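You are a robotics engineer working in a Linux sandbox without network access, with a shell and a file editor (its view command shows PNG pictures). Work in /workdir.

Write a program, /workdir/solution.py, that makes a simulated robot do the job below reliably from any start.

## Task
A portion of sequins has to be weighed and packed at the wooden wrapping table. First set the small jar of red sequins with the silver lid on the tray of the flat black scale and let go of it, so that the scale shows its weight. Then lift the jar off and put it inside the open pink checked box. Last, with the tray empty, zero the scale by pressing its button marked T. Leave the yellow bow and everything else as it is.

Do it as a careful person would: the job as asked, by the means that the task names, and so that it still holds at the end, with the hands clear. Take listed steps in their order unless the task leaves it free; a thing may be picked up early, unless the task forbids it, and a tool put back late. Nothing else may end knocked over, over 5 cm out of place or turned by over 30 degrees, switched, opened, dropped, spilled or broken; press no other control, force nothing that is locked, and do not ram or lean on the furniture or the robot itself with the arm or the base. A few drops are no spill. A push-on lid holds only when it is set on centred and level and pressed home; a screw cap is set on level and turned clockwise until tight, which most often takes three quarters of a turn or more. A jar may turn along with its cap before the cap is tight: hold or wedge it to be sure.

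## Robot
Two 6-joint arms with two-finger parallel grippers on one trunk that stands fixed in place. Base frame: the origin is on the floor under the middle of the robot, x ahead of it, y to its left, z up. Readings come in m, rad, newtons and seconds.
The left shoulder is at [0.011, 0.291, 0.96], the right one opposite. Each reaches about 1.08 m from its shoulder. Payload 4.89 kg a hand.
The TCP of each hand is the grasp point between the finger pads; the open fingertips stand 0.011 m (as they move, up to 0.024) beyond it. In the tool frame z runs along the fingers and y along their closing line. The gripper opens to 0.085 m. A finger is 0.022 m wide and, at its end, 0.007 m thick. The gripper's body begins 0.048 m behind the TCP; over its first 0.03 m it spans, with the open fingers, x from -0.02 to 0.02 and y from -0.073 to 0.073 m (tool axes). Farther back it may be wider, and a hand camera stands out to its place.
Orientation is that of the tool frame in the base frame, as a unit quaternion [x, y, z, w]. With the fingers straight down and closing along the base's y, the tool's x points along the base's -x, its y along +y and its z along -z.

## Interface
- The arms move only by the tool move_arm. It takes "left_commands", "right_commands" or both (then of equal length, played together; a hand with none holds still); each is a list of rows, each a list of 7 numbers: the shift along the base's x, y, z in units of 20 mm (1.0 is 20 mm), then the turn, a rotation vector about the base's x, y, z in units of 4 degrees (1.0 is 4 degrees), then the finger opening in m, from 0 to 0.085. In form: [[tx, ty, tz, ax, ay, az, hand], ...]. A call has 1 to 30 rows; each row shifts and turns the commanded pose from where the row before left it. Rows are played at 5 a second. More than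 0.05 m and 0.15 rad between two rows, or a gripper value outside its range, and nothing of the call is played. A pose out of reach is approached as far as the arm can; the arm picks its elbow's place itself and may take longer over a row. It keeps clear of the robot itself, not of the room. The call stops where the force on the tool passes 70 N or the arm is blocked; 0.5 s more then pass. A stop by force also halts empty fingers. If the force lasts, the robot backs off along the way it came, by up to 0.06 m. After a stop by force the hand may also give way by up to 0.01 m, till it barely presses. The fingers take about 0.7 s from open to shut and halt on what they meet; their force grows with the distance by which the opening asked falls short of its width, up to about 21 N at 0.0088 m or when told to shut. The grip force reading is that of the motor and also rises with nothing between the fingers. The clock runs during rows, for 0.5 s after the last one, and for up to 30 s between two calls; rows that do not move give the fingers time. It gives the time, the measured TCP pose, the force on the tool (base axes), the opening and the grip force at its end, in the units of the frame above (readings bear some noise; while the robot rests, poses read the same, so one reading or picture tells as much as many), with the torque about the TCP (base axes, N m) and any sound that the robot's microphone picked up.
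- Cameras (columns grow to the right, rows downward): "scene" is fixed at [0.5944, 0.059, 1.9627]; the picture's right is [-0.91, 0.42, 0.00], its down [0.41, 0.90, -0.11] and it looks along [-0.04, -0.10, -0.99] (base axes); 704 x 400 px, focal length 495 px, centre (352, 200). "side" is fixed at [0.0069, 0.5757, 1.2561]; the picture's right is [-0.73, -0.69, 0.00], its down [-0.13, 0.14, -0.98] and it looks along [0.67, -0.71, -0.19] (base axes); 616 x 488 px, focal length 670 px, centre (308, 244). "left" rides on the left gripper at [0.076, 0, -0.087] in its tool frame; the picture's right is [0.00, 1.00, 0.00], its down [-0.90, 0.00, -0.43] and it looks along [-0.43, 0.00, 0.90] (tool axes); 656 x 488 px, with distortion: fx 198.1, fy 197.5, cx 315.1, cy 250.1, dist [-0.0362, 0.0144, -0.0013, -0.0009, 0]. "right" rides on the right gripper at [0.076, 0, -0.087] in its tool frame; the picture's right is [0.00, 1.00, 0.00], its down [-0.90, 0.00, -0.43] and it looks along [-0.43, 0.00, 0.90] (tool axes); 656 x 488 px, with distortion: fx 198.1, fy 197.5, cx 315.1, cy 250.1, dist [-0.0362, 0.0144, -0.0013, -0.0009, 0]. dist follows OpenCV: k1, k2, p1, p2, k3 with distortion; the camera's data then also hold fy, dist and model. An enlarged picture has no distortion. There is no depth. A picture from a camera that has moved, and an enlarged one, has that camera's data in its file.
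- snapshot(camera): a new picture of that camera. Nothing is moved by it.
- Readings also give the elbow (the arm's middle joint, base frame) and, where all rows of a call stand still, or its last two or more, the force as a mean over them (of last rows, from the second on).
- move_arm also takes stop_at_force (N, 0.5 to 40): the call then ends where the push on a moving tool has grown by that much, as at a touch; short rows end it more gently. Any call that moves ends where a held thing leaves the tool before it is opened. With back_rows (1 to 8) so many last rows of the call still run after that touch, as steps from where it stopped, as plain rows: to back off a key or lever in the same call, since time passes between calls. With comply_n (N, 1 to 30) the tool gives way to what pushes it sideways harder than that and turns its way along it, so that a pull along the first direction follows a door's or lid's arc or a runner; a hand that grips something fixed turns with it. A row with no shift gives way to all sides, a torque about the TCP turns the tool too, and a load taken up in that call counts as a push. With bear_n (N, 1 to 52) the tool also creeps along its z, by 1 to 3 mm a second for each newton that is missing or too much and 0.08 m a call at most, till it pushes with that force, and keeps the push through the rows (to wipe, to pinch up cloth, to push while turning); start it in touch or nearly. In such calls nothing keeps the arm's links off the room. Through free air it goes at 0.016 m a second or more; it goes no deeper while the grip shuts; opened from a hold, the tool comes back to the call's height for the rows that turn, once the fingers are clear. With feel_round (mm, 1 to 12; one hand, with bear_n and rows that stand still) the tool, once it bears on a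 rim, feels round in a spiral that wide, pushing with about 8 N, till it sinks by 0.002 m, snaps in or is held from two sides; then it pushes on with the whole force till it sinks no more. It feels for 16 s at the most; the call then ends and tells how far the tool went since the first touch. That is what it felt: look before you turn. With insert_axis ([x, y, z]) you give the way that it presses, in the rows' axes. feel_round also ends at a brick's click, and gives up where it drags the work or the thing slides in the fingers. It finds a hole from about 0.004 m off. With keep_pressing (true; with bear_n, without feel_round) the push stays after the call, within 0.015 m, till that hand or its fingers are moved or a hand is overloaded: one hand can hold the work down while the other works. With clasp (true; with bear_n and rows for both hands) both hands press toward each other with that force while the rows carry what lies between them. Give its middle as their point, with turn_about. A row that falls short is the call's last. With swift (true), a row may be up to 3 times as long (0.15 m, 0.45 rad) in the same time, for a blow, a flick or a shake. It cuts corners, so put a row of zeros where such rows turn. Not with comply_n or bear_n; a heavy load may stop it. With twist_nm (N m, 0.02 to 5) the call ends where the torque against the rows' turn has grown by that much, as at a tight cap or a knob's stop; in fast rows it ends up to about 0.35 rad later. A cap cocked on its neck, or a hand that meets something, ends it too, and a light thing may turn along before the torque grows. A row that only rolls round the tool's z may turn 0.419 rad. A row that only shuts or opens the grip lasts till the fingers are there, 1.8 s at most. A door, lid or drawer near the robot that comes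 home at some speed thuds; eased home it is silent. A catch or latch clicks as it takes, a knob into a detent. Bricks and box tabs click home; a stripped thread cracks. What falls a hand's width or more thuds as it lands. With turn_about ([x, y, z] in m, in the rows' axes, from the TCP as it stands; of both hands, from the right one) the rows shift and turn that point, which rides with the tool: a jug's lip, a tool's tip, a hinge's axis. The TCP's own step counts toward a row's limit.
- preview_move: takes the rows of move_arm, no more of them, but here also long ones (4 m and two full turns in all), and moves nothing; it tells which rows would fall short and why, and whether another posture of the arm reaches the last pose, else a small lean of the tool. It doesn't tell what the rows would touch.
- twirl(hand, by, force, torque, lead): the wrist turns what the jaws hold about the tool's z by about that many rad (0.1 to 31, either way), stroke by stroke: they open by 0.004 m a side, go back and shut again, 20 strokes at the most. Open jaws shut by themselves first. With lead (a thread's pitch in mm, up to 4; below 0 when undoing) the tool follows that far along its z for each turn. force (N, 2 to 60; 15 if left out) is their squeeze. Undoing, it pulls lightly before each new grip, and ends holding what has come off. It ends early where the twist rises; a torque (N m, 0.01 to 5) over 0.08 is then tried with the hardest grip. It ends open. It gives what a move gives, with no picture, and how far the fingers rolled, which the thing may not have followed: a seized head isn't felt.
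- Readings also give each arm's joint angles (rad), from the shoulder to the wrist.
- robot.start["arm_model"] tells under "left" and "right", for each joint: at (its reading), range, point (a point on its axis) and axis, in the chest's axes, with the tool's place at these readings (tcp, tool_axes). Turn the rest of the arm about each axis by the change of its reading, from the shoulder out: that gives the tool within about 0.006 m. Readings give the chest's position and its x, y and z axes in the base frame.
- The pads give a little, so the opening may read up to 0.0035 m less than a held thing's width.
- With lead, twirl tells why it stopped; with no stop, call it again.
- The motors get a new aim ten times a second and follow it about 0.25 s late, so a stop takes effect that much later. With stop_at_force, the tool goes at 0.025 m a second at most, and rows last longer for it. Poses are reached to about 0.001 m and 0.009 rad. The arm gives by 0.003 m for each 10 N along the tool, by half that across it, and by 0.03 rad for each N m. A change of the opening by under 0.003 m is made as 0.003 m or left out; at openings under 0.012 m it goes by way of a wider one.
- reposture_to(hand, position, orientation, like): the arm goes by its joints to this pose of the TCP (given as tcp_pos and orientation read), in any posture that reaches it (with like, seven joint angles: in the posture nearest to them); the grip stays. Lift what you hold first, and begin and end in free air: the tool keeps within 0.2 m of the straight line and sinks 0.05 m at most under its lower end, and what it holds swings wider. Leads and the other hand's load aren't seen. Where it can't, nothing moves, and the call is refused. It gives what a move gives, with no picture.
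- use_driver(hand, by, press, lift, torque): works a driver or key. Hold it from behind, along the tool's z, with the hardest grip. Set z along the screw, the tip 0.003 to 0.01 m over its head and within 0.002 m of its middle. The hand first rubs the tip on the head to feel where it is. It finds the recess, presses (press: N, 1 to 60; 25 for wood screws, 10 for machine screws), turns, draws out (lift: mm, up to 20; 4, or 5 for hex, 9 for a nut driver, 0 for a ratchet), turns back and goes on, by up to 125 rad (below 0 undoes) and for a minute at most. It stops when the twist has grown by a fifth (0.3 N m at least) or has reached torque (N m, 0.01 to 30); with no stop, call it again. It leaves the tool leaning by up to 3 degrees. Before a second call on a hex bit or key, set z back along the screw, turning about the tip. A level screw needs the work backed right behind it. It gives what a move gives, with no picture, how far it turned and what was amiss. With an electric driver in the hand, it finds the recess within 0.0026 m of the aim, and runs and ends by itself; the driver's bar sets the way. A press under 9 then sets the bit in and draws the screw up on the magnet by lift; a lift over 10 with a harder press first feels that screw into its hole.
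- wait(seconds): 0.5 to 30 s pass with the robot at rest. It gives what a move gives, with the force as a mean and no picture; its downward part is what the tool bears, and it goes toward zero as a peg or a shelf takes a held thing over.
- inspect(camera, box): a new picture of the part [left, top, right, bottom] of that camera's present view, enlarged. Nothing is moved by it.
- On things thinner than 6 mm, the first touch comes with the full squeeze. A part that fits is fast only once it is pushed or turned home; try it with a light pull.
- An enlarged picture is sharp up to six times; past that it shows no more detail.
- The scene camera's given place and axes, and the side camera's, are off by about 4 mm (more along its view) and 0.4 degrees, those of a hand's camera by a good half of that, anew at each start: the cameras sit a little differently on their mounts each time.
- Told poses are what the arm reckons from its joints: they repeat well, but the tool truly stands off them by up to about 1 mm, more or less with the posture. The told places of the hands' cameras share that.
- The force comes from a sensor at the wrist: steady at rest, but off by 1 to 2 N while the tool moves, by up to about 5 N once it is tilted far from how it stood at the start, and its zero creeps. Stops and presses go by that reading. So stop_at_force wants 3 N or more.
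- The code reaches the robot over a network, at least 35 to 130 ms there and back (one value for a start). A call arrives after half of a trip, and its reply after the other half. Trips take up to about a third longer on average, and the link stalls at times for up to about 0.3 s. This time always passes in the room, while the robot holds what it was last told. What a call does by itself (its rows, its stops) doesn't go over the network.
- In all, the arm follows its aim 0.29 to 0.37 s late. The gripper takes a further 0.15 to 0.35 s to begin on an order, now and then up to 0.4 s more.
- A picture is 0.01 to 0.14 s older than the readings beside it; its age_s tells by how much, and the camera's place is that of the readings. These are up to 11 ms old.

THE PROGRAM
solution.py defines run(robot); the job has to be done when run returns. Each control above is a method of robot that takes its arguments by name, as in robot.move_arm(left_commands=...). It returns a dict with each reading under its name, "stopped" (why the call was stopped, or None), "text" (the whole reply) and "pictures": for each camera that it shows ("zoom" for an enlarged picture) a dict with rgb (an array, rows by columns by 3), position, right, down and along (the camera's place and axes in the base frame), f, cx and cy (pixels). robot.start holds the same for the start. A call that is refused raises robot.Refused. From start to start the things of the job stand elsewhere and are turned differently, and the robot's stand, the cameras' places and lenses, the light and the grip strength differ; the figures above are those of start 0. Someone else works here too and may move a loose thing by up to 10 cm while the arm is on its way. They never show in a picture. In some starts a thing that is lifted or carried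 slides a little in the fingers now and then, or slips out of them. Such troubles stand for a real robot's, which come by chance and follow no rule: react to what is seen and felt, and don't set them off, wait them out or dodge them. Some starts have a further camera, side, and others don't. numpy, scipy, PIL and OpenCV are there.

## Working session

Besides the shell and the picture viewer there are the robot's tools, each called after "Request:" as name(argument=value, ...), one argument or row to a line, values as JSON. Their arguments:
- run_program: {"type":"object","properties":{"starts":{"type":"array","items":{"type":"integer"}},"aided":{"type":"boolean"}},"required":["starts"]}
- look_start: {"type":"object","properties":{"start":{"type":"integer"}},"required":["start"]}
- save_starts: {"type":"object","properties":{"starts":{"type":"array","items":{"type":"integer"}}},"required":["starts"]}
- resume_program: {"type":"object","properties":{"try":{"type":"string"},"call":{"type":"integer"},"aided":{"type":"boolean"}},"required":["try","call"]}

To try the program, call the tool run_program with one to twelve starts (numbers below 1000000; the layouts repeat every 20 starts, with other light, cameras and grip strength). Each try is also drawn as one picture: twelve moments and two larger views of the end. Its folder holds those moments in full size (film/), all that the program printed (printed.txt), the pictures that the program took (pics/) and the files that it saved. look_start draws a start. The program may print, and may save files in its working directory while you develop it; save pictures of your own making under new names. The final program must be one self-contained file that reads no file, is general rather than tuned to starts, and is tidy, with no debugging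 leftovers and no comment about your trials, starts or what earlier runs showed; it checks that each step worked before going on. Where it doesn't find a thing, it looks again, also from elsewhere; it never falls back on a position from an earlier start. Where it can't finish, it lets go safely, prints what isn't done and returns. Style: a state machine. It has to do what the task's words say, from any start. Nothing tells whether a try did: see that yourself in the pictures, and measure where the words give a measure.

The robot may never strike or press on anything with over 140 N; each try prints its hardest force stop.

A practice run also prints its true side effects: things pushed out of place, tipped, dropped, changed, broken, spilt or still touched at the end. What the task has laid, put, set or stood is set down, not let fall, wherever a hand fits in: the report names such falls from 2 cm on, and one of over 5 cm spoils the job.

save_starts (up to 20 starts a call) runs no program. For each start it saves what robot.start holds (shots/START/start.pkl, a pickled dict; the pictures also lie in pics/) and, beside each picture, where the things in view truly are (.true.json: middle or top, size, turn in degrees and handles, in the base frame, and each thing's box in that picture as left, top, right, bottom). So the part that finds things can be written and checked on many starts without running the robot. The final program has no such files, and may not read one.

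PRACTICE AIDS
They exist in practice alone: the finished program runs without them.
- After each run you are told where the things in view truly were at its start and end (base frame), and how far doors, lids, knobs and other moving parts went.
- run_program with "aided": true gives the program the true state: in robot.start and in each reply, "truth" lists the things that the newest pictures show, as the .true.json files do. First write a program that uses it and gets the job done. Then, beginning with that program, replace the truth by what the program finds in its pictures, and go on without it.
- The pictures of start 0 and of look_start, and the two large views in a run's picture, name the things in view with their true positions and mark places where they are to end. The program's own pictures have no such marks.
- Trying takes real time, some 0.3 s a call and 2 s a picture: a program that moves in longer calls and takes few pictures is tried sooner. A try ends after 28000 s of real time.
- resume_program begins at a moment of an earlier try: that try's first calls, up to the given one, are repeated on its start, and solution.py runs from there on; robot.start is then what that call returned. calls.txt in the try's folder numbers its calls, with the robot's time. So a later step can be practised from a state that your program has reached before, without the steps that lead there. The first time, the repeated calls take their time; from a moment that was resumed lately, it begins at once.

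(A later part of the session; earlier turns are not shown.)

```bash
cd /workdir; mkdir -p dev; cat > dev/summ.py <<'E'
import pickle, json, glob, sys, os, numpy as np
def truth(n):
    out={}
    for f in sorted(glob.glob(f'shots/{n}/pics/*.true.json')):
        for t in json.load(open(f))['things']:
            k=t['name']
            if k=='envelope': k+=str(t['centre'][2])
            out.setdefault(k,t)
    return out
if __name__=='__main__':
  for n in sorted(int(x) for x in os.listdir('shots')):
    s=pickle.load(open(f'shots/{n}/start.pkl','rb'))
    t=truth(n)
    print(n, list(s['pictures']), 'L',s['left_tcp_pos'],s['left_orientation'],'R',s['right_tcp_pos'],s['right_orientation'], 'chest',s['chest position'])
    for c in s['pictures']:
        p=s['pictures'][c]
        print('    ',c,p['position'],p['along'],p['f'],p['rgb'].shape)
    for k,v in t.items():
        print('   ',k,{a:b for a,b in v.items() if a in('centre','top','size','yaw','foot_top_z')})
E
python3 dev/summ.py
```

```text
0 ['scene', 'right', 'left', 'side'] L [0.3503, 0.1662, 1.2994] [0.0, 1.0, 0.0, 0.0] R [0.445, -0.1642, 1.2109] [0.0, 1.0, 0.0, 0.0] chest [0.0001, -0.0002, 0.9601]
     scene [0.5944 0.059  1.9627] [-0.0446 -0.0972 -0.9943] 495.0 (400, 704, 3)
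     right [ 0.3694 -0.1642  1.2987] [ 0.43   -0.0015 -0.9028] 198.1 (488, 656, 3)
     left [0.2737 0.1666 1.3858] [ 0.4297 -0.0013 -0.903 ] 198.1 (488, 656, 3)
     side [0.0069 0.5757 1.2561] [ 0.674  -0.7138 -0.1903] 670.4 (488, 616, 3)
    sequin jar {'centre': [0.556, -0.107, 0.912], 'size': [0.049, 0.047, 0.064], 'yaw': 125.0, 'foot_top_z': [0.88, 0.944]}
    postal scale pan {'top': [0.768, 0.17, 0.898], 'size': [0.146, 0.14], 'yaw': -90.0}
    bow box {'centre': [0.725, -0.213, 0.935], 'size': [0.19, 0.28, 0.11], 'yaw': -3.0, 'foot_top_z': [0.88, 0.99]}
    postal scale tare button {'centre': [0.664, 0.115, 0.899]}
    envelope0.889 {'centre': [0.725, -0.216, 0.889], 'size': [0.13, 0.18, 0.004], 'yaw': -5.0, 'foot_top_z': [0.887, 0.891]}
    envelope0.885 {'centre': [0.729, -0.212, 0.885], 'size': [0.13, 0.18, 0.004], 'yaw': -3.0, 'foot_top_z': [0.883, 0.887]}
1 ['scene', 'right', 'left', 'side'] L [0.3673, 0.1263, 1.2747] [0.0, 1.0, 0.0, 0.0] R [0.5091, -0.2337, 1.2216] [0.0, 1.0, 0.0, 0.001] chest [0.0001, 0.0001, 0.9601]
     scene [ 0.7214 -0.3951  1.9369] [-0.1452  0.2852 -0.9474] 348.5 (400, 704, 3)
     right [ 0.4331 -0.2339  1.3092] [ 0.4305  0.0013 -0.9026] 198.1 (488, 656, 3)
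     left [0.2917 0.1255 1.3614] [ 0.4295  0.0011 -0.903 ] 198.1 (488, 656, 3)
     side [0.8502 0.728  1.2561] [-0.3395 -0.9004 -0.2722] 554.1 (488, 616, 3)
    sequin jar {'centre': [0.585, -0.073, 0.912], 'size': [0.049, 0.047, 0.064], 'yaw': 24.0, 'foot_top_z': [0.88, 0.944]}
    postal scale pan {'top': [0.768, 0.17, 0.898], 'size': [0.146, 0.14], 'yaw': -90.0}
    bow box {'centre': [0.655, -0.291, 0.935], 'size': [0.19, 0.28, 0.11], 'yaw': 48.0, 'foot_top_z': [0.88, 0.99]}
    postal scale tare button {'centre': [0.664, 0.115, 0.899]}
    envelope0.889 {'centre': [0.657, -0.293, 0.889], 'size': [0.13, 0.18, 0.004], 'yaw': 47.0, 'foot_top_z': [0.887, 0.891]}
    envelope0.885 {'centre': [0.657, -0.287, 0.885], 'size': [0.13, 0.18, 0.004], 'yaw': 48.0, 'foot_top_z': [0.883, 0.887]}
2 ['scene', 'right', 'left', 'side'] L [0.3253, 0.2124, 1.31] [-0.001, 1.0, 0.001, 0.001] R [0.455, -0.1344, 1.2077] [0.0, 1.0, 0.0, 0.001] chest [0.0001, -0.0001, 0.96]
     scene [ 0.6848 -0.4002  1.9643] [-0.1149  0.3286 -0.9374] 322.2 (400, 704, 3)
     right [ 0.3792 -0.1342  1.2954] [ 4.311e-01  4.000e-04 -9.023e-01] 198.1 (488, 656, 3)
     left [0.2496 0.2121 1.3965] [ 0.4316  0.0014 -0.9021] 198.1 (488, 656, 3)
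     side [0.7496 0.7942 1.3275] [-0.2644 -0.8977 -0.3525] 528.5 (488, 616, 3)
    sequin jar {'centre': [0.591, 0.145, 0.912], 'size': [0.049, 0.047, 0.064], 'yaw': -107.0, 'foot_top_z': [0.88, 0.944]}
    postal scale pan {'top': [0.768, 0.22, 0.898], 'size': [0.146, 0.14], 'yaw': -90.0}
    bow box {'centre': [0.682, -0.287, 0.935], 'size': [0.19, 0.28, 0.11], 'yaw': 147.0, 'foot_top_z': [0.88, 0.99]}
    postal scale tare button {'centre': [0.664, 0.165, 0.899]}
    envelope0.889 {'centre': [0.683, -0.284, 0.889], 'size': [0.13, 0.18, 0.004], 'yaw': 146.0, 'foot_top_z': [0.887, 0.891]}
    envelope0.885 {'centre': [0.678, -0.286, 0.885], 'size': [0.13, 0.18, 0.004], 'yaw': 148.0, 'foot_top_z': [0.883, 0.887]}
3 ['scene', 'right', 'left', 'side'] L [0.4306, 0.1983, 1.2574] [-0.001, 1.0, 0.0, -0.001] R [0.5205, -0.2076, 1.2033] [0.0, 1.0, 0.0, 0.0] chest [0.0, 0.0002, 0.9601]
     scene [0.9207 0.0784 1.8967] [-0.3055 -0.1088 -0.946 ] 549.5 (400, 704, 3)
     right [ 0.4449 -0.2075  1.2909] [ 0.4296 -0.0013 -0.903 ] 198.1 (488, 656, 3)
     left [0.3554 0.1985 1.3445] [ 4.282e-01 -9.000e-04 -9.037e-01] 198.1 (488, 656, 3)
     side [0.8768 0.7377 1.4184] [-0.3206 -0.8339 -0.4492] 517.9 (488, 616, 3)
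    sequin jar {'centre': [0.66, 0.083, 0.912], 'size': [0.049, 0.047, 0.064], 'yaw': -100.0, 'foot_top_z': [0.88, 0.944]}
    postal scale pan {'top': [0.768, 0.22, 0.898], 'size': [0.146, 0.14], 'yaw': -90.0}
    bow box {'centre': [0.702, -0.185, 0.935], 'size': [0.19, 0.28, 0.11], 'yaw': 78.0, 'foot_top_z': [0.88, 0.99]}
    postal scale tare button {'centre': [0.664, 0.165, 0.899]}
    envelope0.889 {'centre': [0.705, -0.185, 0.889], 'size': [0.13, 0.18, 0.004], 'yaw': 77.0, 'foot_top_z': [0.887, 0.891]}
    envelope0.885 {'centre': [0.702, -0.181, 0.885], 'size': [0.13, 0.18, 0.004], 'yaw': 78.0, 'foot_top_z': [0.883, 0.887]}
    glue stick {'centre': [0.61, 0.39, 0.928], 'size': [0.025, 0.024, 0.097], 'yaw': 90.0, 'foot_top_z': [0.88, 0.977]}
4 ['scene', 'right', 'left', 'side'] L [0.3722, 0.1086, 1.2397] [0.0, 1.0, -0.001, 0.0] R [0.4387, -0.1793, 1.233] [0.0, 1.0, 0.0, 0.0] chest [0.0, 0.0001, 0.9599]
     scene [ 0.8856 -0.2977  1.9083] [-0.27    0.2302 -0.9349] 365.6 (400, 704, 3)
     right [ 0.3631 -0.1793  1.3206] [ 0.4319 -0.0012 -0.9019] 198.1 (488, 656, 3)
     left [0.2963 0.1084 1.3263] [ 0.4322 -0.0022 -0.9018] 198.1 (488, 656, 3)
     side [0.489  0.7394 1.3631] [ 0.1601 -0.9137 -0.3735] 548.2 (488, 616, 3)
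    sequin jar {'centre': [0.741, -0.062, 0.912], 'size': [0.049, 0.047, 0.064], 'yaw': -176.0, 'foot_top_z': [0.88, 0.944]}
    postal scale pan {'top': [0.768, 0.17, 0.898], 'size': [0.146, 0.14], 'yaw': -90.0}
    bow box {'centre': [0.752, -0.273, 0.935], 'size': [0.19, 0.28, 0.11], 'yaw': 0.0, 'foot_top_z': [0.88, 0.99]}
    postal scale tare button {'centre': [0.664, 0.115, 0.899]}
5 ['scene', 'right', 'left', 'side'] L [0.5349, 0.2846, 1.2046] [-0.001, 1.0, 0.0, -0.001] R [0.5233, -0.2012, 1.2065] [0.001, 1.0, 0.0, 0.0] chest [0.0, -0.0, 0.9601]
     scene [ 0.76   -0.1689  1.9715] [-0.1413  0.0772 -0.987 ] 437.9 (400, 704, 3)
     right [ 0.4477 -0.2013  1.2943] [ 4.305e-01 -2.000e-04 -9.026e-01] 198.1 (488, 656, 3)
     left [0.4589 0.2848 1.2913] [ 0.4304  0.0012 -0.9026] 198.1 (488, 656, 3)
     side [0.8509 0.7646 1.2638] [-0.3103 -0.9064 -0.2867] 543.6 (488, 616, 3)
    sequin jar {'centre': [0.679, -0.046, 0.912], 'size': [0.049, 0.047, 0.064], 'yaw': 83.0, 'foot_top_z': [0.88, 0.944]}
    postal scale pan {'top': [0.768, 0.22, 0.898], 'size': [0.146, 0.14], 'yaw': -90.0}
    bow box {'centre': [0.649, -0.278, 0.935], 'size': [0.19, 0.28, 0.11], 'yaw': 59.0, 'foot_top_z': [0.88, 0.99]}
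    postal scale tare button {'centre': [0.664, 0.165, 0.899]}
    glue stick {'centre': [0.61, 0.39, 0.928], 'size': [0.025, 0.024, 0.097], 'yaw': 90.0, 'foot_top_z': [0.88, 0.977]}
    envelope0.889 {'centre': [0.652, -0.279, 0.889], 'size': [0.13, 0.18, 0.004], 'yaw': 58.0, 'foot_top_z': [0.887, 0.891]}
    envelope0.885 {'centre': [0.65, -0.274, 0.885], 'size': [0.13, 0.18, 0.004], 'yaw': 60.0, 'foot_top_z': [0.883, 0.887]}
    postal scale {'centre': [0.75, 0.22, 0.889], 'size': [0.17, 0.22, 0.018], 'yaw': -90.0, 'foot_top_z': [0.88, 0.898]}
    brush glass {'centre': [0.65, 0.53, 0.926], 'size': [0.08, 0.078, 0.092], 'yaw': 90.0, 'foot_top_z': [0.88, 0.972]}
    lid {'centre': [0.63, 0.65, 0.979], 'size': [0.061, 0.061, 0.014], 'yaw': 90.0, 'foot_top_z': [0.972, 0.986]}
6 ['scene', 'right', 'left', 'side'] L [0.3865, 0.2754, 1.2867] [-0.001, 1.0, 0.0, 0.0] R [0.378, -0.0875, 1.228] [0.0, 1.0, 0.0, 0.0] chest [-0.0, -0.0, 0.9601]
     scene [0.8247 0.0697 1.9238] [-0.2743 -0.029  -0.9612] 508.0 (400, 704, 3)
     right [ 0.3022 -0.0876  1.3158] [ 4.290e-01  8.000e-04 -9.033e-01] 198.1 (488, 656, 3)
     left [0.3109 0.2755 1.3736] [ 0.43    0.0013 -0.9029] 198.1 (488, 656, 3)
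     side [ 0.1513 -0.6293  1.3681] [ 0.5548  0.7576 -0.3438] 615.1 (488, 616, 3)
    sequin jar {'centre': [0.583, 0.175, 0.912], 'size': [0.049, 0.047, 0.064], 'yaw': 105.0, 'foot_top_z': [0.88, 0.944]}
    postal scale pan {'top': [0.768, 0.27, 0.898], 'size': [0.146, 0.14], 'yaw': -90.0}
    bow box {'centre': [0.674, -0.118, 0.935], 'size': [0.19, 0.28, 0.11], 'yaw': 103.0, 'foot_top_z': [0.88, 0.99]}
    postal scale tare button {'centre': [0.664, 0.215, 0.899]}
7 ['scene', 'right', 'left', 'side'] L [0.4162, 0.3759, 1.2205] [0.0, 1.0, 0.0, -0.001] R [0.468, -0.0744, 1.1814] [0.0, 1.0, 0.0, 0.0] chest [0.0001, 0.0, 0.96]
     scene [0.6747 0.0826 1.9383] [-0.0985  0.0577 -0.9935] 405.6 (400, 704, 3)
     right [ 0.3925 -0.0748  1.2689] [ 4.310e-01 -9.000e-04 -9.024e-01] 198.1 (488, 656, 3)
     left [0.3402 0.3759 1.3074] [ 0.4289 -0.0011 -0.9034] 198.1 (488, 656, 3)
     side [0.5706 0.8746 1.3975] [-0.0246 -0.9131 -0.407 ] 554.5 (488, 616, 3)
    sequin jar {'centre': [0.555, 0.289, 0.912], 'size': [0.049, 0.047, 0.064], 'yaw': 31.0, 'foot_top_z': [0.88, 0.944]}
    postal scale pan {'top': [0.768, 0.27, 0.898], 'size': [0.146, 0.14], 'yaw': -90.0}
    bow box {'centre': [0.655, -0.079, 0.935], 'size': [0.19, 0.28, 0.11], 'yaw': -98.0, 'foot_top_z': [0.88, 0.99]}
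    postal scale tare button {'centre': [0.664, 0.215, 0.899]}
    envelope0.889 {'centre': [0.652, -0.079, 0.889], 'size': [0.13, 0.18, 0.004], 'yaw': -100.0, 'foot_top_z': [0.887, 0.891]}
    envelope0.885 {'centre': [0.656, -0.083, 0.885], 'size': [0.13, 0.18, 0.004], 'yaw': -98.0, 'foot_top_z': [0.883, 0.887]}
    glue stick {'centre': [0.61, 0.44, 0.928], 'size': [0.025, 0.024, 0.097], 'yaw': 90.0, 'foot_top_z': [0.88, 0.977]}
    brush glass {'centre': [0.65, 0.58, 0.926], 'size': [0.08, 0.078, 0.092], 'yaw': 90.0, 'foot_top_z': [0.88, 0.972]}
8 ['scene', 'right', 'left', 'side'] L [0.3397, 0.1879, 1.2941] [0.0, 1.0, 0.0, 0.0] R [0.3776, -0.0904, 1.2943] [0.0, 1.0, 0.0, 0.0] chest [0.0001, 0.0, 0.96]
     scene [ 0.6168 -0.2151  1.9619] [-0.0602  0.1887 -0.9802] 366.5 (400, 704, 3)
     right [ 0.302  -0.0904  1.382 ] [ 4.310e-01  8.000e-04 -9.023e-01] 198.1 (488, 656, 3)
     left [0.2643 0.1873 1.3807] [ 0.4303  0.0013 -0.9027] 198.1 (488, 656, 3)
     side [0.2818 0.7291 1.3833] [ 0.406  -0.8346 -0.3721] 587.2 (488, 616, 3)
    sequin jar {'centre': [0.76, 0.075, 0.912], 'size': [0.049, 0.047, 0.064], 'yaw': -105.0, 'foot_top_z': [0.88, 0.944]}
    postal scale pan {'top': [0.768, 0.22, 0.898], 'size': [0.146, 0.14], 'yaw': -90.0}
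    bow box {'centre': [0.707, -0.218, 0.935], 'size': [0.19, 0.28, 0.11], 'yaw': 172.0, 'foot_top_z': [0.88, 0.99]}
    postal scale tare button {'centre': [0.664, 0.165, 0.899]}
9 ['scene', 'right', 'left', 'side'] L [0.5083, 0.2355, 1.229] [0.0, 1.0, 0.0, -0.001] R [0.4371, -0.1843, 1.2421] [-0.001, 1.0, 0.001, 0.002] chest [0.0002, 0.0, 0.9599]
     scene [0.8217 0.0393 2.2492] [-0.1798 -0.0347 -0.9831] 549.5 (400, 704, 3)
     right [ 0.3609 -0.1845  1.3296] [ 0.4338  0.0018 -0.9011] 198.1 (488, 656, 3)
     left [0.4332 0.2356 1.3161] [ 0.43    0.     -0.9029] 198.1 (488, 656, 3)
     side [-0.193   0.8198  1.312 ] [ 0.6857 -0.7022 -0.1917] 670.4 (488, 616, 3)
    sequin jar {'centre': [0.662, 0.006, 0.912], 'size': [0.049, 0.047, 0.064], 'yaw': 105.0, 'foot_top_z': [0.88, 0.944]}
    postal scale pan {'top': [0.768, 0.22, 0.898], 'size': [0.146, 0.14], 'yaw': -90.0}
    bow box {'centre': [0.641, -0.164, 0.935], 'size': [0.19, 0.28, 0.11], 'yaw': 96.0, 'foot_top_z': [0.88, 0.99]}
    postal scale tare button {'centre': [0.664, 0.165, 0.899]}
    glue stick {'centre': [0.61, 0.39, 0.928], 'size': [0.025, 0.024, 0.097], 'yaw': 90.0, 'foot_top_z': [0.88, 0.977]}
    envelope0.889 {'centre': [0.644, -0.163, 0.889], 'size': [0.13, 0.18, 0.004], 'yaw': 95.0, 'foot_top_z': [0.887, 0.891]}
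    envelope0.885 {'centre': [0.639, -0.16, 0.885], 'size': [0.13, 0.18, 0.004], 'yaw': 96.0, 'foot_top_z': [0.883, 0.887]}
    postal scale {'centre': [0.75, 0.22, 0.889], 'size': [0.17, 0.22, 0.018], 'yaw': -90.0, 'foot_top_z': [0.88, 0.898]}
10 ['scene', 'right', 'left', 'side'] L [0.355, 0.1561, 1.3098] [0.0, 1.0, 0.0, 0.0] R [0.4464, -0.1611, 1.2223] [0.0, 1.0, 0.0, 0.001] chest [0.0, -0.0002, 0.96]
     scene [ 0.8037 -0.109   1.9647] [-0.2984  0.0801 -0.9511] 453.8 (400, 704, 3)
     right [ 0.3706 -0.1611  1.3096] [ 0.4317 -0.0018 -0.9021] 198.1 (488, 656, 3)
     left [0.279  0.1558 1.3966] [ 0.431  -0.0012 -0.9023] 198.1 (488, 656, 3)
     side [ 0.9092 -0.8576  1.3469] [-0.3938  0.8536 -0.341 ] 598.3 (488, 616, 3)
    sequin jar {'centre': [0.593, 0.027, 0.912], 'size': [0.049, 0.047, 0.064], 'yaw': 6.0, 'foot_top_z': [0.88, 0.944]}
    postal scale pan {'top': [0.768, 0.22, 0.898], 'size': [0.146, 0.14], 'yaw': -90.0}
    bow box {'centre': [0.626, -0.28, 0.935], 'size': [0.19, 0.28, 0.11], 'yaw': 9.0, 'foot_top_z': [0.88, 0.99]}
    postal scale tare button {'centre': [0.664, 0.165, 0.899]}
    envelope0.889 {'centre': [0.627, -0.283, 0.889], 'size': [0.13, 0.18, 0.004], 'yaw': 7.0, 'foot_top_z': [0.887, 0.891]}
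    envelope0.885 {'centre': [0.63, -0.278, 0.885], 'size': [0.13, 0.18, 0.004], 'yaw': 9.0, 'foot_top_z': [0.883, 0.887]}
11 ['scene', 'right', 'left', 'side'] L [0.4919, 0.268, 1.2335] [0.0, 1.0, -0.001, 0.0] R [0.382, -0.0695, 1.2741] [0.0, 1.0, 0.0, -0.001] chest [-0.0001, 0.0, 0.96]
     scene [ 0.4437 -0.1188  1.9624] [ 0.1854  0.1187 -0.9755] 476.4 (400, 704, 3)
     right [ 0.3062 -0.0696  1.362 ] [ 0.4294 -0.0011 -0.9032] 198.1 (488, 656, 3)
     left [0.4162 0.2685 1.3201] [ 0.4307 -0.0023 -0.9026] 198.1 (488, 656, 3)
     side [ 0.2607 -0.7398  1.4379] [ 0.4266  0.7984 -0.425 ] 615.7 (488, 616, 3)
    sequin jar {'centre': [0.587, 0.132, 0.912], 'size': [0.049, 0.047, 0.064], 'yaw': 25.0, 'foot_top_z': [0.88, 0.944]}
    postal scale pan {'top': [0.768, 0.27, 0.898], 'size': [0.146, 0.14], 'yaw': -90.0}
    bow box {'centre': [0.67, -0.179, 0.935], 'size': [0.19, 0.28, 0.11], 'yaw': 159.0, 'foot_top_z': [0.88, 0.99]}
    postal scale tare button {'centre': [0.664, 0.215, 0.899]}
    glue stick {'centre': [0.61, 0.44, 0.928], 'size': [0.025, 0.024, 0.097], 'yaw': 90.0, 'foot_top_z': [0.88, 0.977]}
    postal scale {'centre': [0.75, 0.27, 0.889], 'size': [0.17, 0.22, 0.018], 'yaw': -90.0, 'foot_top_z': [0.88, 0.898]}
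12 ['scene', 'right', 'left', 'side'] L [0.4165, 0.226, 1.2704] [0.0, 1.0, 0.0, 0.0] R [0.3802, -0.0771, 1.2936] [0.0, 1.0, 0.0, 0.001] chest [-0.0001, -0.0, 0.9602]
     scene [ 0.6304 -0.0939  1.9192] [-0.0581  0.1427 -0.9881] 410.7 (400, 704, 3)
     right [ 0.3045 -0.0772  1.381 ] [ 4.324e-01  5.000e-04 -9.017e-01] 198.1 (488, 656, 3)
     left [0.3404 0.226  1.3571] [ 4.314e-01 -3.000e-04 -9.022e-01] 198.1 (488, 656, 3)
     side [0.7538 0.8185 1.2864] [-0.2091 -0.9322 -0.2955] 557.5 (488, 616, 3)
    sequin jar {'centre': [0.62, 0.058, 0.912], 'size': [0.049, 0.047, 0.064], 'yaw': 172.0, 'foot_top_z': [0.88, 0.944]}
    postal scale pan {'top': [0.768, 0.22, 0.898], 'size': [0.146, 0.14], 'yaw': -90.0}
    bow box {'centre': [0.69, -0.117, 0.935], 'size': [0.19, 0.28, 0.11], 'yaw': -83.0, 'foot_top_z': [0.88, 0.99]}
    postal scale tare button {'centre': [0.664, 0.165, 0.899]}
    glue stick {'centre': [0.61, 0.39, 0.928], 'size': [0.025, 0.024, 0.097], 'yaw': 90.0, 'foot_top_z': [0.88, 0.977]}
13 ['scene', 'right', 'left', 'side'] L [0.3584, 0.1487, 1.2728] [0.0, 1.0, 0.0, 0.001] R [0.37, -0.1183, 1.2842] [0.0, 1.0, 0.0, 0.0] chest [0.0, -0.0, 0.9601]
     scene [ 0.933  -0.0024  1.9374] [-0.3576 -0.1087 -0.9275] 456.8 (400, 704, 3)
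     right [ 0.294  -0.1185  1.3719] [ 4.295e-01 -4.000e-04 -9.031e-01] 198.1 (488, 656, 3)
     left [0.2828 0.1491 1.3594] [ 4.314e-01 -3.000e-04 -9.021e-01] 198.1 (488, 656, 3)
     side [0.0354 0.6035 1.3055] [ 0.6658 -0.6995 -0.2596] 670.4 (488, 616, 3)
    sequin jar {'centre': [0.749, 0.003, 0.912], 'size': [0.049, 0.047, 0.064], 'yaw': -97.0, 'foot_top_z': [0.88, 0.944]}
    postal scale pan {'top': [0.768, 0.22, 0.898], 'size': [0.146, 0.14], 'yaw': -90.0}
    bow box {'centre': [0.681, -0.29, 0.935], 'size': [0.19, 0.28, 0.11], 'yaw': 105.0, 'foot_top_z': [0.88, 0.99]}
    postal scale tare button {'centre': [0.664, 0.165, 0.899]}
14 ['scene', 'right', 'left', 'side'] L [0.4567, 0.3251, 1.2235] [0.0, 1.0, 0.0, 0.0] R [0.3742, -0.103, 1.2758] [0.0, 1.0, 0.0, 0.0] chest [-0.0001, -0.0002, 0.9601]
     scene [ 0.7579 -0.2628  1.9724] [-0.1447  0.2393 -0.9601] 341.8 (400, 704, 3)
     right [ 0.2986 -0.1028  1.3636] [ 0.4308 -0.001  -0.9024] 198.1 (488, 656, 3)
     left [0.3804 0.3251 1.3104] [ 4.309e-01 -3.000e-04 -9.024e-01] 198.1 (488, 656, 3)
     side [ 0.1034 -0.7131  1.441 ] [ 0.5907  0.7104 -0.3826] 578.1 (488, 616, 3)
    sequin jar {'centre': [0.571, 0.109, 0.912], 'size': [0.049, 0.047, 0.064], 'yaw': -14.0, 'foot_top_z': [0.88, 0.944]}
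    postal scale pan {'top': [0.768, 0.27, 0.898], 'size': [0.146, 0.14], 'yaw': -90.0}
    bow box {'centre': [0.749, -0.226, 0.935], 'size': [0.19, 0.28, 0.11], 'yaw': -174.0, 'foot_top_z': [0.88, 0.99]}
    postal scale tare button {'centre': [0.664, 0.215, 0.899]}
    glue stick {'centre': [0.61, 0.44, 0.928], 'size': [0.025, 0.024, 0.097], 'yaw': 90.0, 'foot_top_z': [0.88, 0.977]}
    postal scale {'centre': [0.75, 0.27, 0.889], 'size': [0.17, 0.22, 0.018], 'yaw': -90.0, 'foot_top_z': [0.88, 0.898]}
    brush glass {'centre': [0.65, 0.58, 0.926], 'size': [0.08, 0.078, 0.092], 'yaw': 90.0, 'foot_top_z': [0.88, 0.972]}
15 ['scene', 'right', 'left', 'side'] L [0.3302, 0.2037, 1.305] [0.0, 1.0, 0.0, 0.0] R [0.4556, -0.1306, 1.202] [0.002, 1.0, 0.002, 0.0] chest [-0.0, 0.0, 0.9599]
     scene [ 0.621  -0.0347  1.9477] [-0.0478  0.0867 -0.9951] 381.0 (400, 704, 3)
     right [ 0.3801 -0.1308  1.2897] [ 4.289e-01  7.000e-04 -9.033e-01] 198.1 (488, 656, 3)
     left [0.2541 0.2033 1.3915] [ 4.299e-01 -6.000e-04 -9.028e-01] 198.1 (488, 656, 3)
     side [0.4551 0.818  1.3529] [ 0.1567 -0.9234 -0.3504] 578.3 (488, 616, 3)
    sequin jar {'centre': [0.587, 0.015, 0.912], 'size': [0.049, 0.047, 0.064], 'yaw': -159.0, 'foot_top_z': [0.88, 0.944]}
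    postal scale pan {'top': [0.768, 0.22, 0.898], 'size': [0.146, 0.14], 'yaw': -90.0}
    bow box {'centre': [0.708, -0.147, 0.935], 'size': [0.19, 0.28, 0.11], 'yaw': 91.0, 'foot_top_z': [0.88, 0.99]}
    postal scale tare button {'centre': [0.664, 0.165, 0.899]}
    envelope0.889 {'centre': [0.711, -0.147, 0.889], 'size': [0.13, 0.18, 0.004], 'yaw': 90.0, 'foot_top_z': [0.887, 0.891]}
    envelope0.885 {'centre': [0.707, -0.143, 0.885], 'size': [0.13, 0.18, 0.004], 'yaw': 91.0, 'foot_top_z': [0.883, 0.887]}
16 ['scene', 'right', 'left', 'side'] L [0.4168, 0.2268, 1.2726] [0.0, 1.0, 0.0, 0.001] R [0.4481, -0.1553, 1.2408] [0.0, 1.0, 0.0, 0.001] chest [-0.0, -0.0001, 0.9598]
     scene [ 0.8964 -0.3154  1.946 ] [-0.2717  0.2397 -0.9321] 334.2 (400, 704, 3)
     right [ 0.3722 -0.1554  1.3283] [ 4.315e-01 -2.000e-04 -9.021e-01] 198.1 (488, 656, 3)
     left [0.3405 0.2269 1.3596] [ 4.318e-01 -7.000e-04 -9.020e-01] 198.1 (488, 656, 3)
     side [ 0.901  -0.8923  1.4266] [-0.3147  0.8344 -0.4525] 545.9 (488, 616, 3)
    sequin jar {'centre': [0.78, -0.06, 0.912], 'size': [0.049, 0.047, 0.064], 'yaw': 155.0, 'foot_top_z': [0.88, 0.944]}
    postal scale pan {'top': [0.768, 0.22, 0.898], 'size': [0.146, 0.14], 'yaw': -90.0}
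    bow box {'centre': [0.727, -0.305, 0.935], 'size': [0.19, 0.28, 0.11], 'yaw': 17.0, 'foot_top_z': [0.88, 0.99]}
    postal scale tare button {'centre': [0.664, 0.165, 0.899]}
    glue stick {'centre': [0.61, 0.39, 0.928], 'size': [0.025, 0.024, 0.097], 'yaw': 90.0, 'foot_top_z': [0.88, 0.977]}
17 ['scene', 'right', 'left', 'side'] L [0.4454, 0.1635, 1.2264] [-0.001, 1.0, 0.0, 0.0] R [0.4262, -0.209, 1.2529] [0.0, 1.0, 0.001, 0.0] chest [0.0001, 0.0002, 0.96]
     scene [ 0.905  -0.0258  1.9164] [-0.3285 -0.0797 -0.9412] 501.3 (400, 704, 3)
     right [ 0.3504 -0.209   1.3403] [ 0.4305  0.0033 -0.9025] 198.1 (488, 656, 3)
     left [0.3701 0.1629 1.3133] [ 0.4303  0.0015 -0.9027] 198.1 (488, 656, 3)
     side [0.2687 0.6701 1.3164] [ 0.4494 -0.8394 -0.3058] 599.2 (488, 616, 3)
    sequin jar {'centre': [0.661, 0.026, 0.912], 'size': [0.049, 0.047, 0.064], 'yaw': 63.0, 'foot_top_z': [0.88, 0.944]}
    postal scale pan {'top': [0.768, 0.17, 0.898], 'size': [0.146, 0.14], 'yaw': -90.0}
    bow box {'centre': [0.734, -0.235, 0.935], 'size': [0.19, 0.28, 0.11], 'yaw': 169.0, 'foot_top_z': [0.88, 0.99]}
    postal scale tare button {'centre': [0.664, 0.115, 0.899]}
    glue stick {'centre': [0.61, 0.34, 0.928], 'size': [0.025, 0.024, 0.097], 'yaw': 90.0, 'foot_top_z': [0.88, 0.977]}
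18 ['scene', 'right', 'left', 'side'] L [0.4644, 0.3131, 1.2217] [0.0, 1.0, 0.0, 0.002] R [0.3575, -0.1513, 1.277] [0.0, 1.0, 0.002, 0.0] chest [-0.0001, 0.0001, 0.96]
     scene [ 0.6102 -0.1052  2.0012] [-0.0341  0.0864 -0.9957] 355.9 (400, 704, 3)
     right [ 0.2817 -0.1515  1.3644] [ 0.4293  0.0025 -0.9031] 198.1 (488, 656, 3)
     left [0.3883 0.3129 1.3084] [ 4.322e-01  6.000e-04 -9.018e-01] 198.1 (488, 656, 3)
     side [0.7059 0.8169 1.3406] [-0.1379 -0.9248 -0.3547] 546.3 (488, 616, 3)
    sequin jar {'centre': [0.577, 0.114, 0.912], 'size': [0.049, 0.047, 0.064], 'yaw': -71.0, 'foot_top_z': [0.88, 0.944]}
    postal scale pan {'top': [0.768, 0.22, 0.898], 'size': [0.146, 0.14], 'yaw': -90.0}
    bow box {'centre': [0.679, -0.222, 0.935], 'size': [0.19, 0.28, 0.11], 'yaw': -151.0, 'foot_top_z': [0.88, 0.99]}
    postal scale tare button {'centre': [0.664, 0.165, 0.899]}
    glue stick {'centre': [0.61, 0.39, 0.928], 'size': [0.025, 0.024, 0.097], 'yaw': 90.0, 'foot_top_z': [0.88, 0.977]}
    brush glass {'centre': [0.65, 0.53, 0.926], 'size': [0.08, 0.078, 0.092], 'yaw': 90.0, 'foot_top_z': [0.88, 0.972]}
    lid {'centre': [0.63, 0.65, 0.979], 'size': [0.061, 0.061, 0.014], 'yaw': 90.0, 'foot_top_z': [0.972, 0.986]}
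    postal scale {'centre': [0.75, 0.22, 0.889], 'size': [0.17, 0.22, 0.018], 'yaw': -90.0, 'foot_top_z': [0.88, 0.898]}
19 ['scene', 'right', 'left', 'side'] L [0.4064, 0.2442, 1.2755] [0.0, 1.0, 0.0, 0.0] R [0.3718, -0.1118, 1.2477] [0.0, 1.0, 0.0, -0.001] chest [0.0002, -0.0001, 0.9601]
     scene [0.6558 0.0861 1.925 ] [-0.1309 -0.0755 -0.9885] 430.1 (400, 704, 3)
     right [ 0.2962 -0.1118  1.3356] [ 0.4293  0.0012 -0.9032] 198.1 (488, 656, 3)
     left [0.3303 0.2444 1.3626] [ 0.4306  0.0015 -0.9025] 198.1 (488, 656, 3)
     side [0.7858 0.7932 1.2267] [-0.2725 -0.9327 -0.2362] 554.8 (488, 616, 3)
    sequin jar {'centre': [0.623, 0.064, 0.912], 'size': [0.049, 0.047, 0.064], 'yaw': -122.0, 'foot_top_z': [0.88, 0.944]}
    postal scale pan {'top': [0.768, 0.22, 0.898], 'size': [0.146, 0.14], 'yaw': -90.0}
    bow box {'centre': [0.631, -0.139, 0.935], 'size': [0.19, 0.28, 0.11], 'yaw': -9.0, 'foot_top_z': [0.88, 0.99]}
    postal scale tare button {'centre': [0.664, 0.165, 0.899]}
    glue stick {'centre': [0.61, 0.39, 0.928], 'size': [0.025, 0.024, 0.097], 'yaw': 90.0, 'foot_top_z': [0.88, 0.977]}
    envelope0.889 {'centre': [0.631, -0.142, 0.889], 'size': [0.13, 0.18, 0.004], 'yaw': -10.0, 'foot_top_z': [0.887, 0.891]}
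    envelope0.885 {'centre': [0.635, -0.138, 0.885], 'size': [0.13, 0.18, 0.004], 'yaw': -8.0, 'foot_top_z': [0.883, 0.887]}
```

```bash
cd /workdir; cat > dev/mont.py <<'E'
import pickle, sys, numpy as np, cv2
cam=sys.argv[1]; ns=[int(x) for x in sys.argv[3:]]
ims=[]
for n in ns:
    s=pickle.load(open(f'shots/{n}/start.pkl','rb'))
    if cam not in s['pictures']: continue
    im=s['pictures'][cam]['rgb'][:,:,::-1].copy()
    cv2.putText(im,str(n),(5,25),0,0.9,(0,255,0),2)
    ims.append(im)
H=max(i.shape[0] for i in ims); W=max(i.shape[1] for i in ims)
cols=2 if len(ims)<=6 else 3
rows=(len(ims)+cols-1)//cols
out=np.zeros((rows*H,cols*W,3),np.uint8)
for i,im in enumerate(ims):
    out[(i//cols)*H:(i//cols)*H+im.shape[0],(i%cols)*W:(i%cols)*W+im.shape[1]]=im
cv2.imwrite(sys.argv[2],out)
E
python3 dev/mont.py scene dev/m1.png 0 1 2 3 4 5 6 7 8; python3 dev/mont.py scene dev/m2.png 9 10 11 12 13 14 15 16 17 18 19
```

```text
(no output)
```

View /workdir/dev/m1.png

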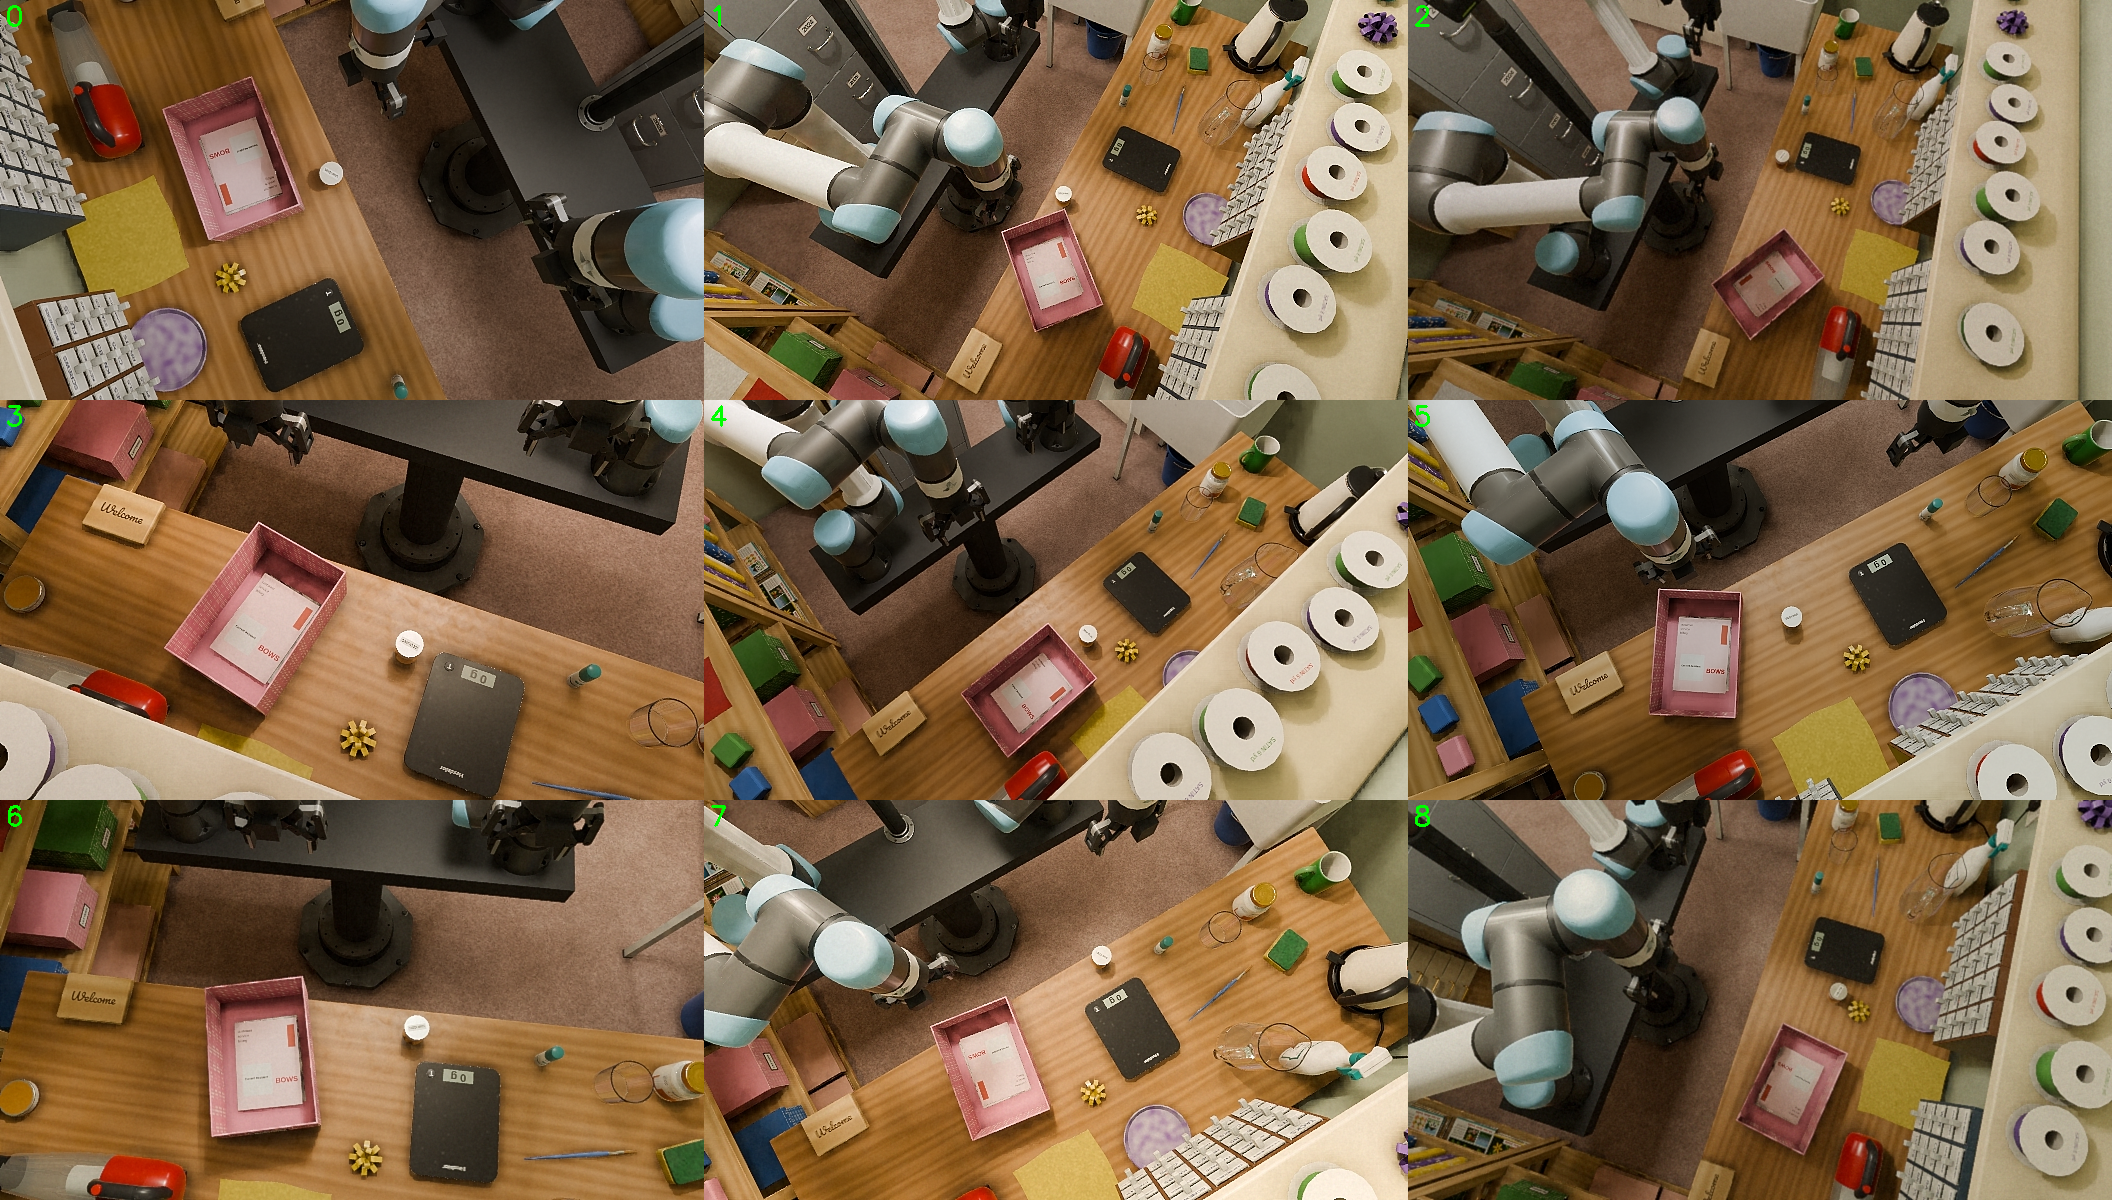

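View /workdir/dev/m2.png

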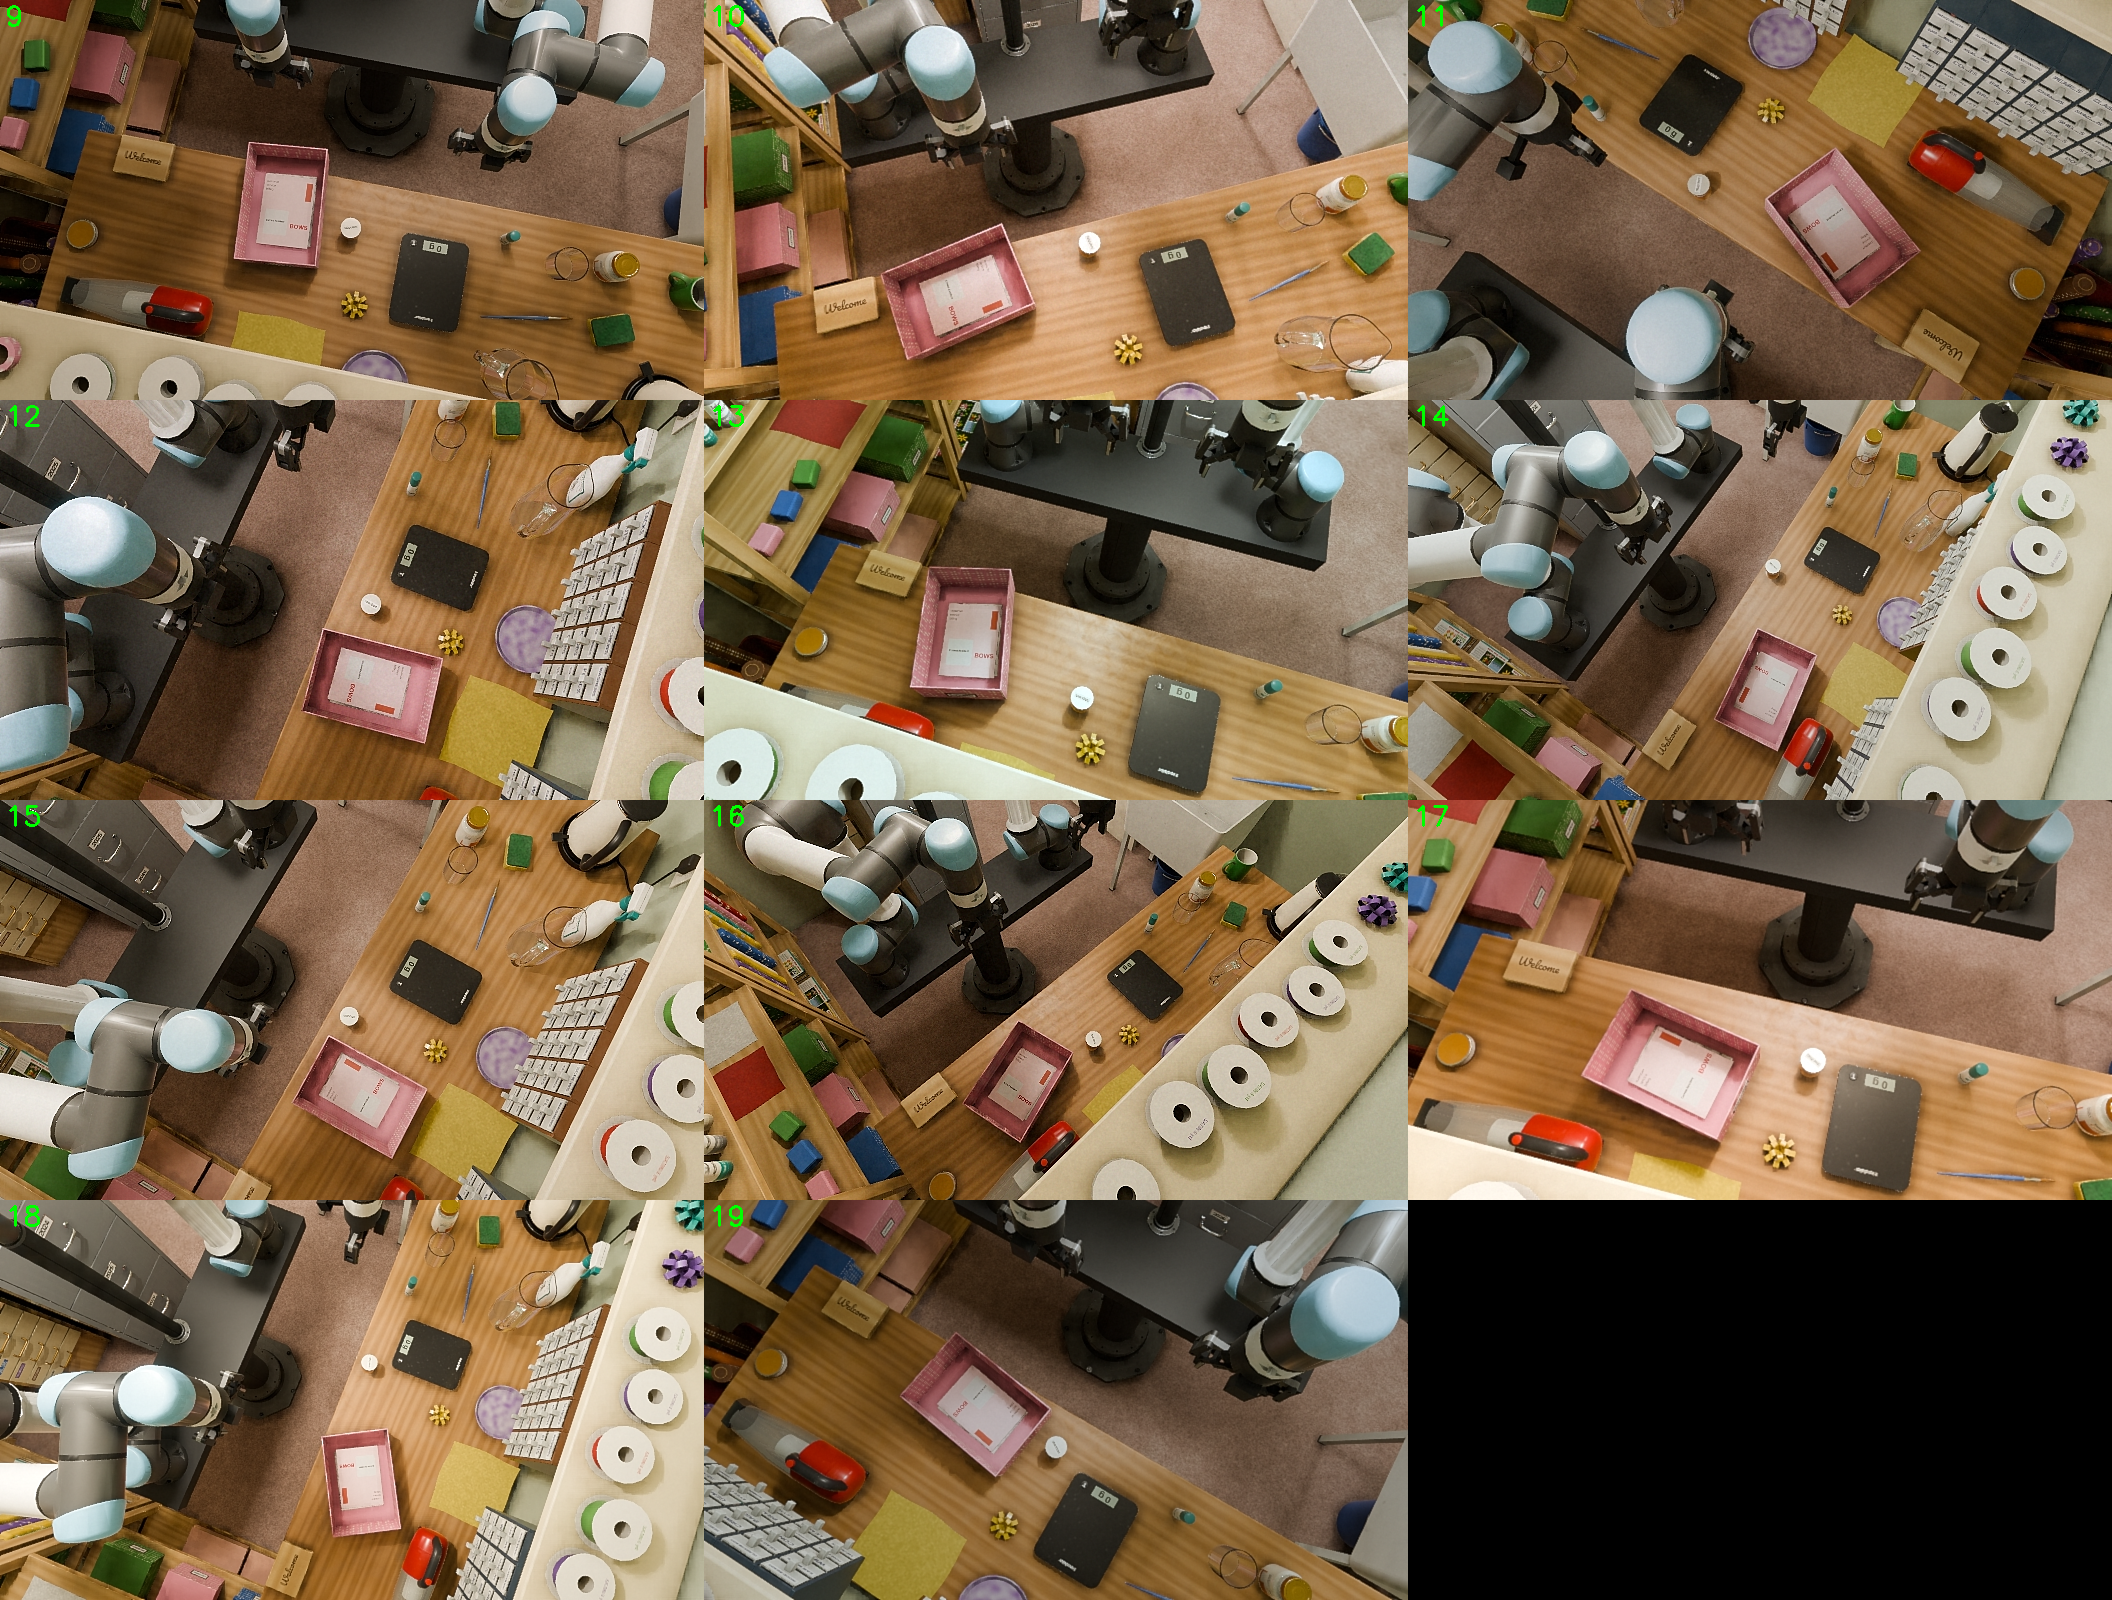

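```bash
cd /workdir; python3 dev/mont.py side dev/m1.png 1 4 6 8 10 19
```

```text
(no output)
```

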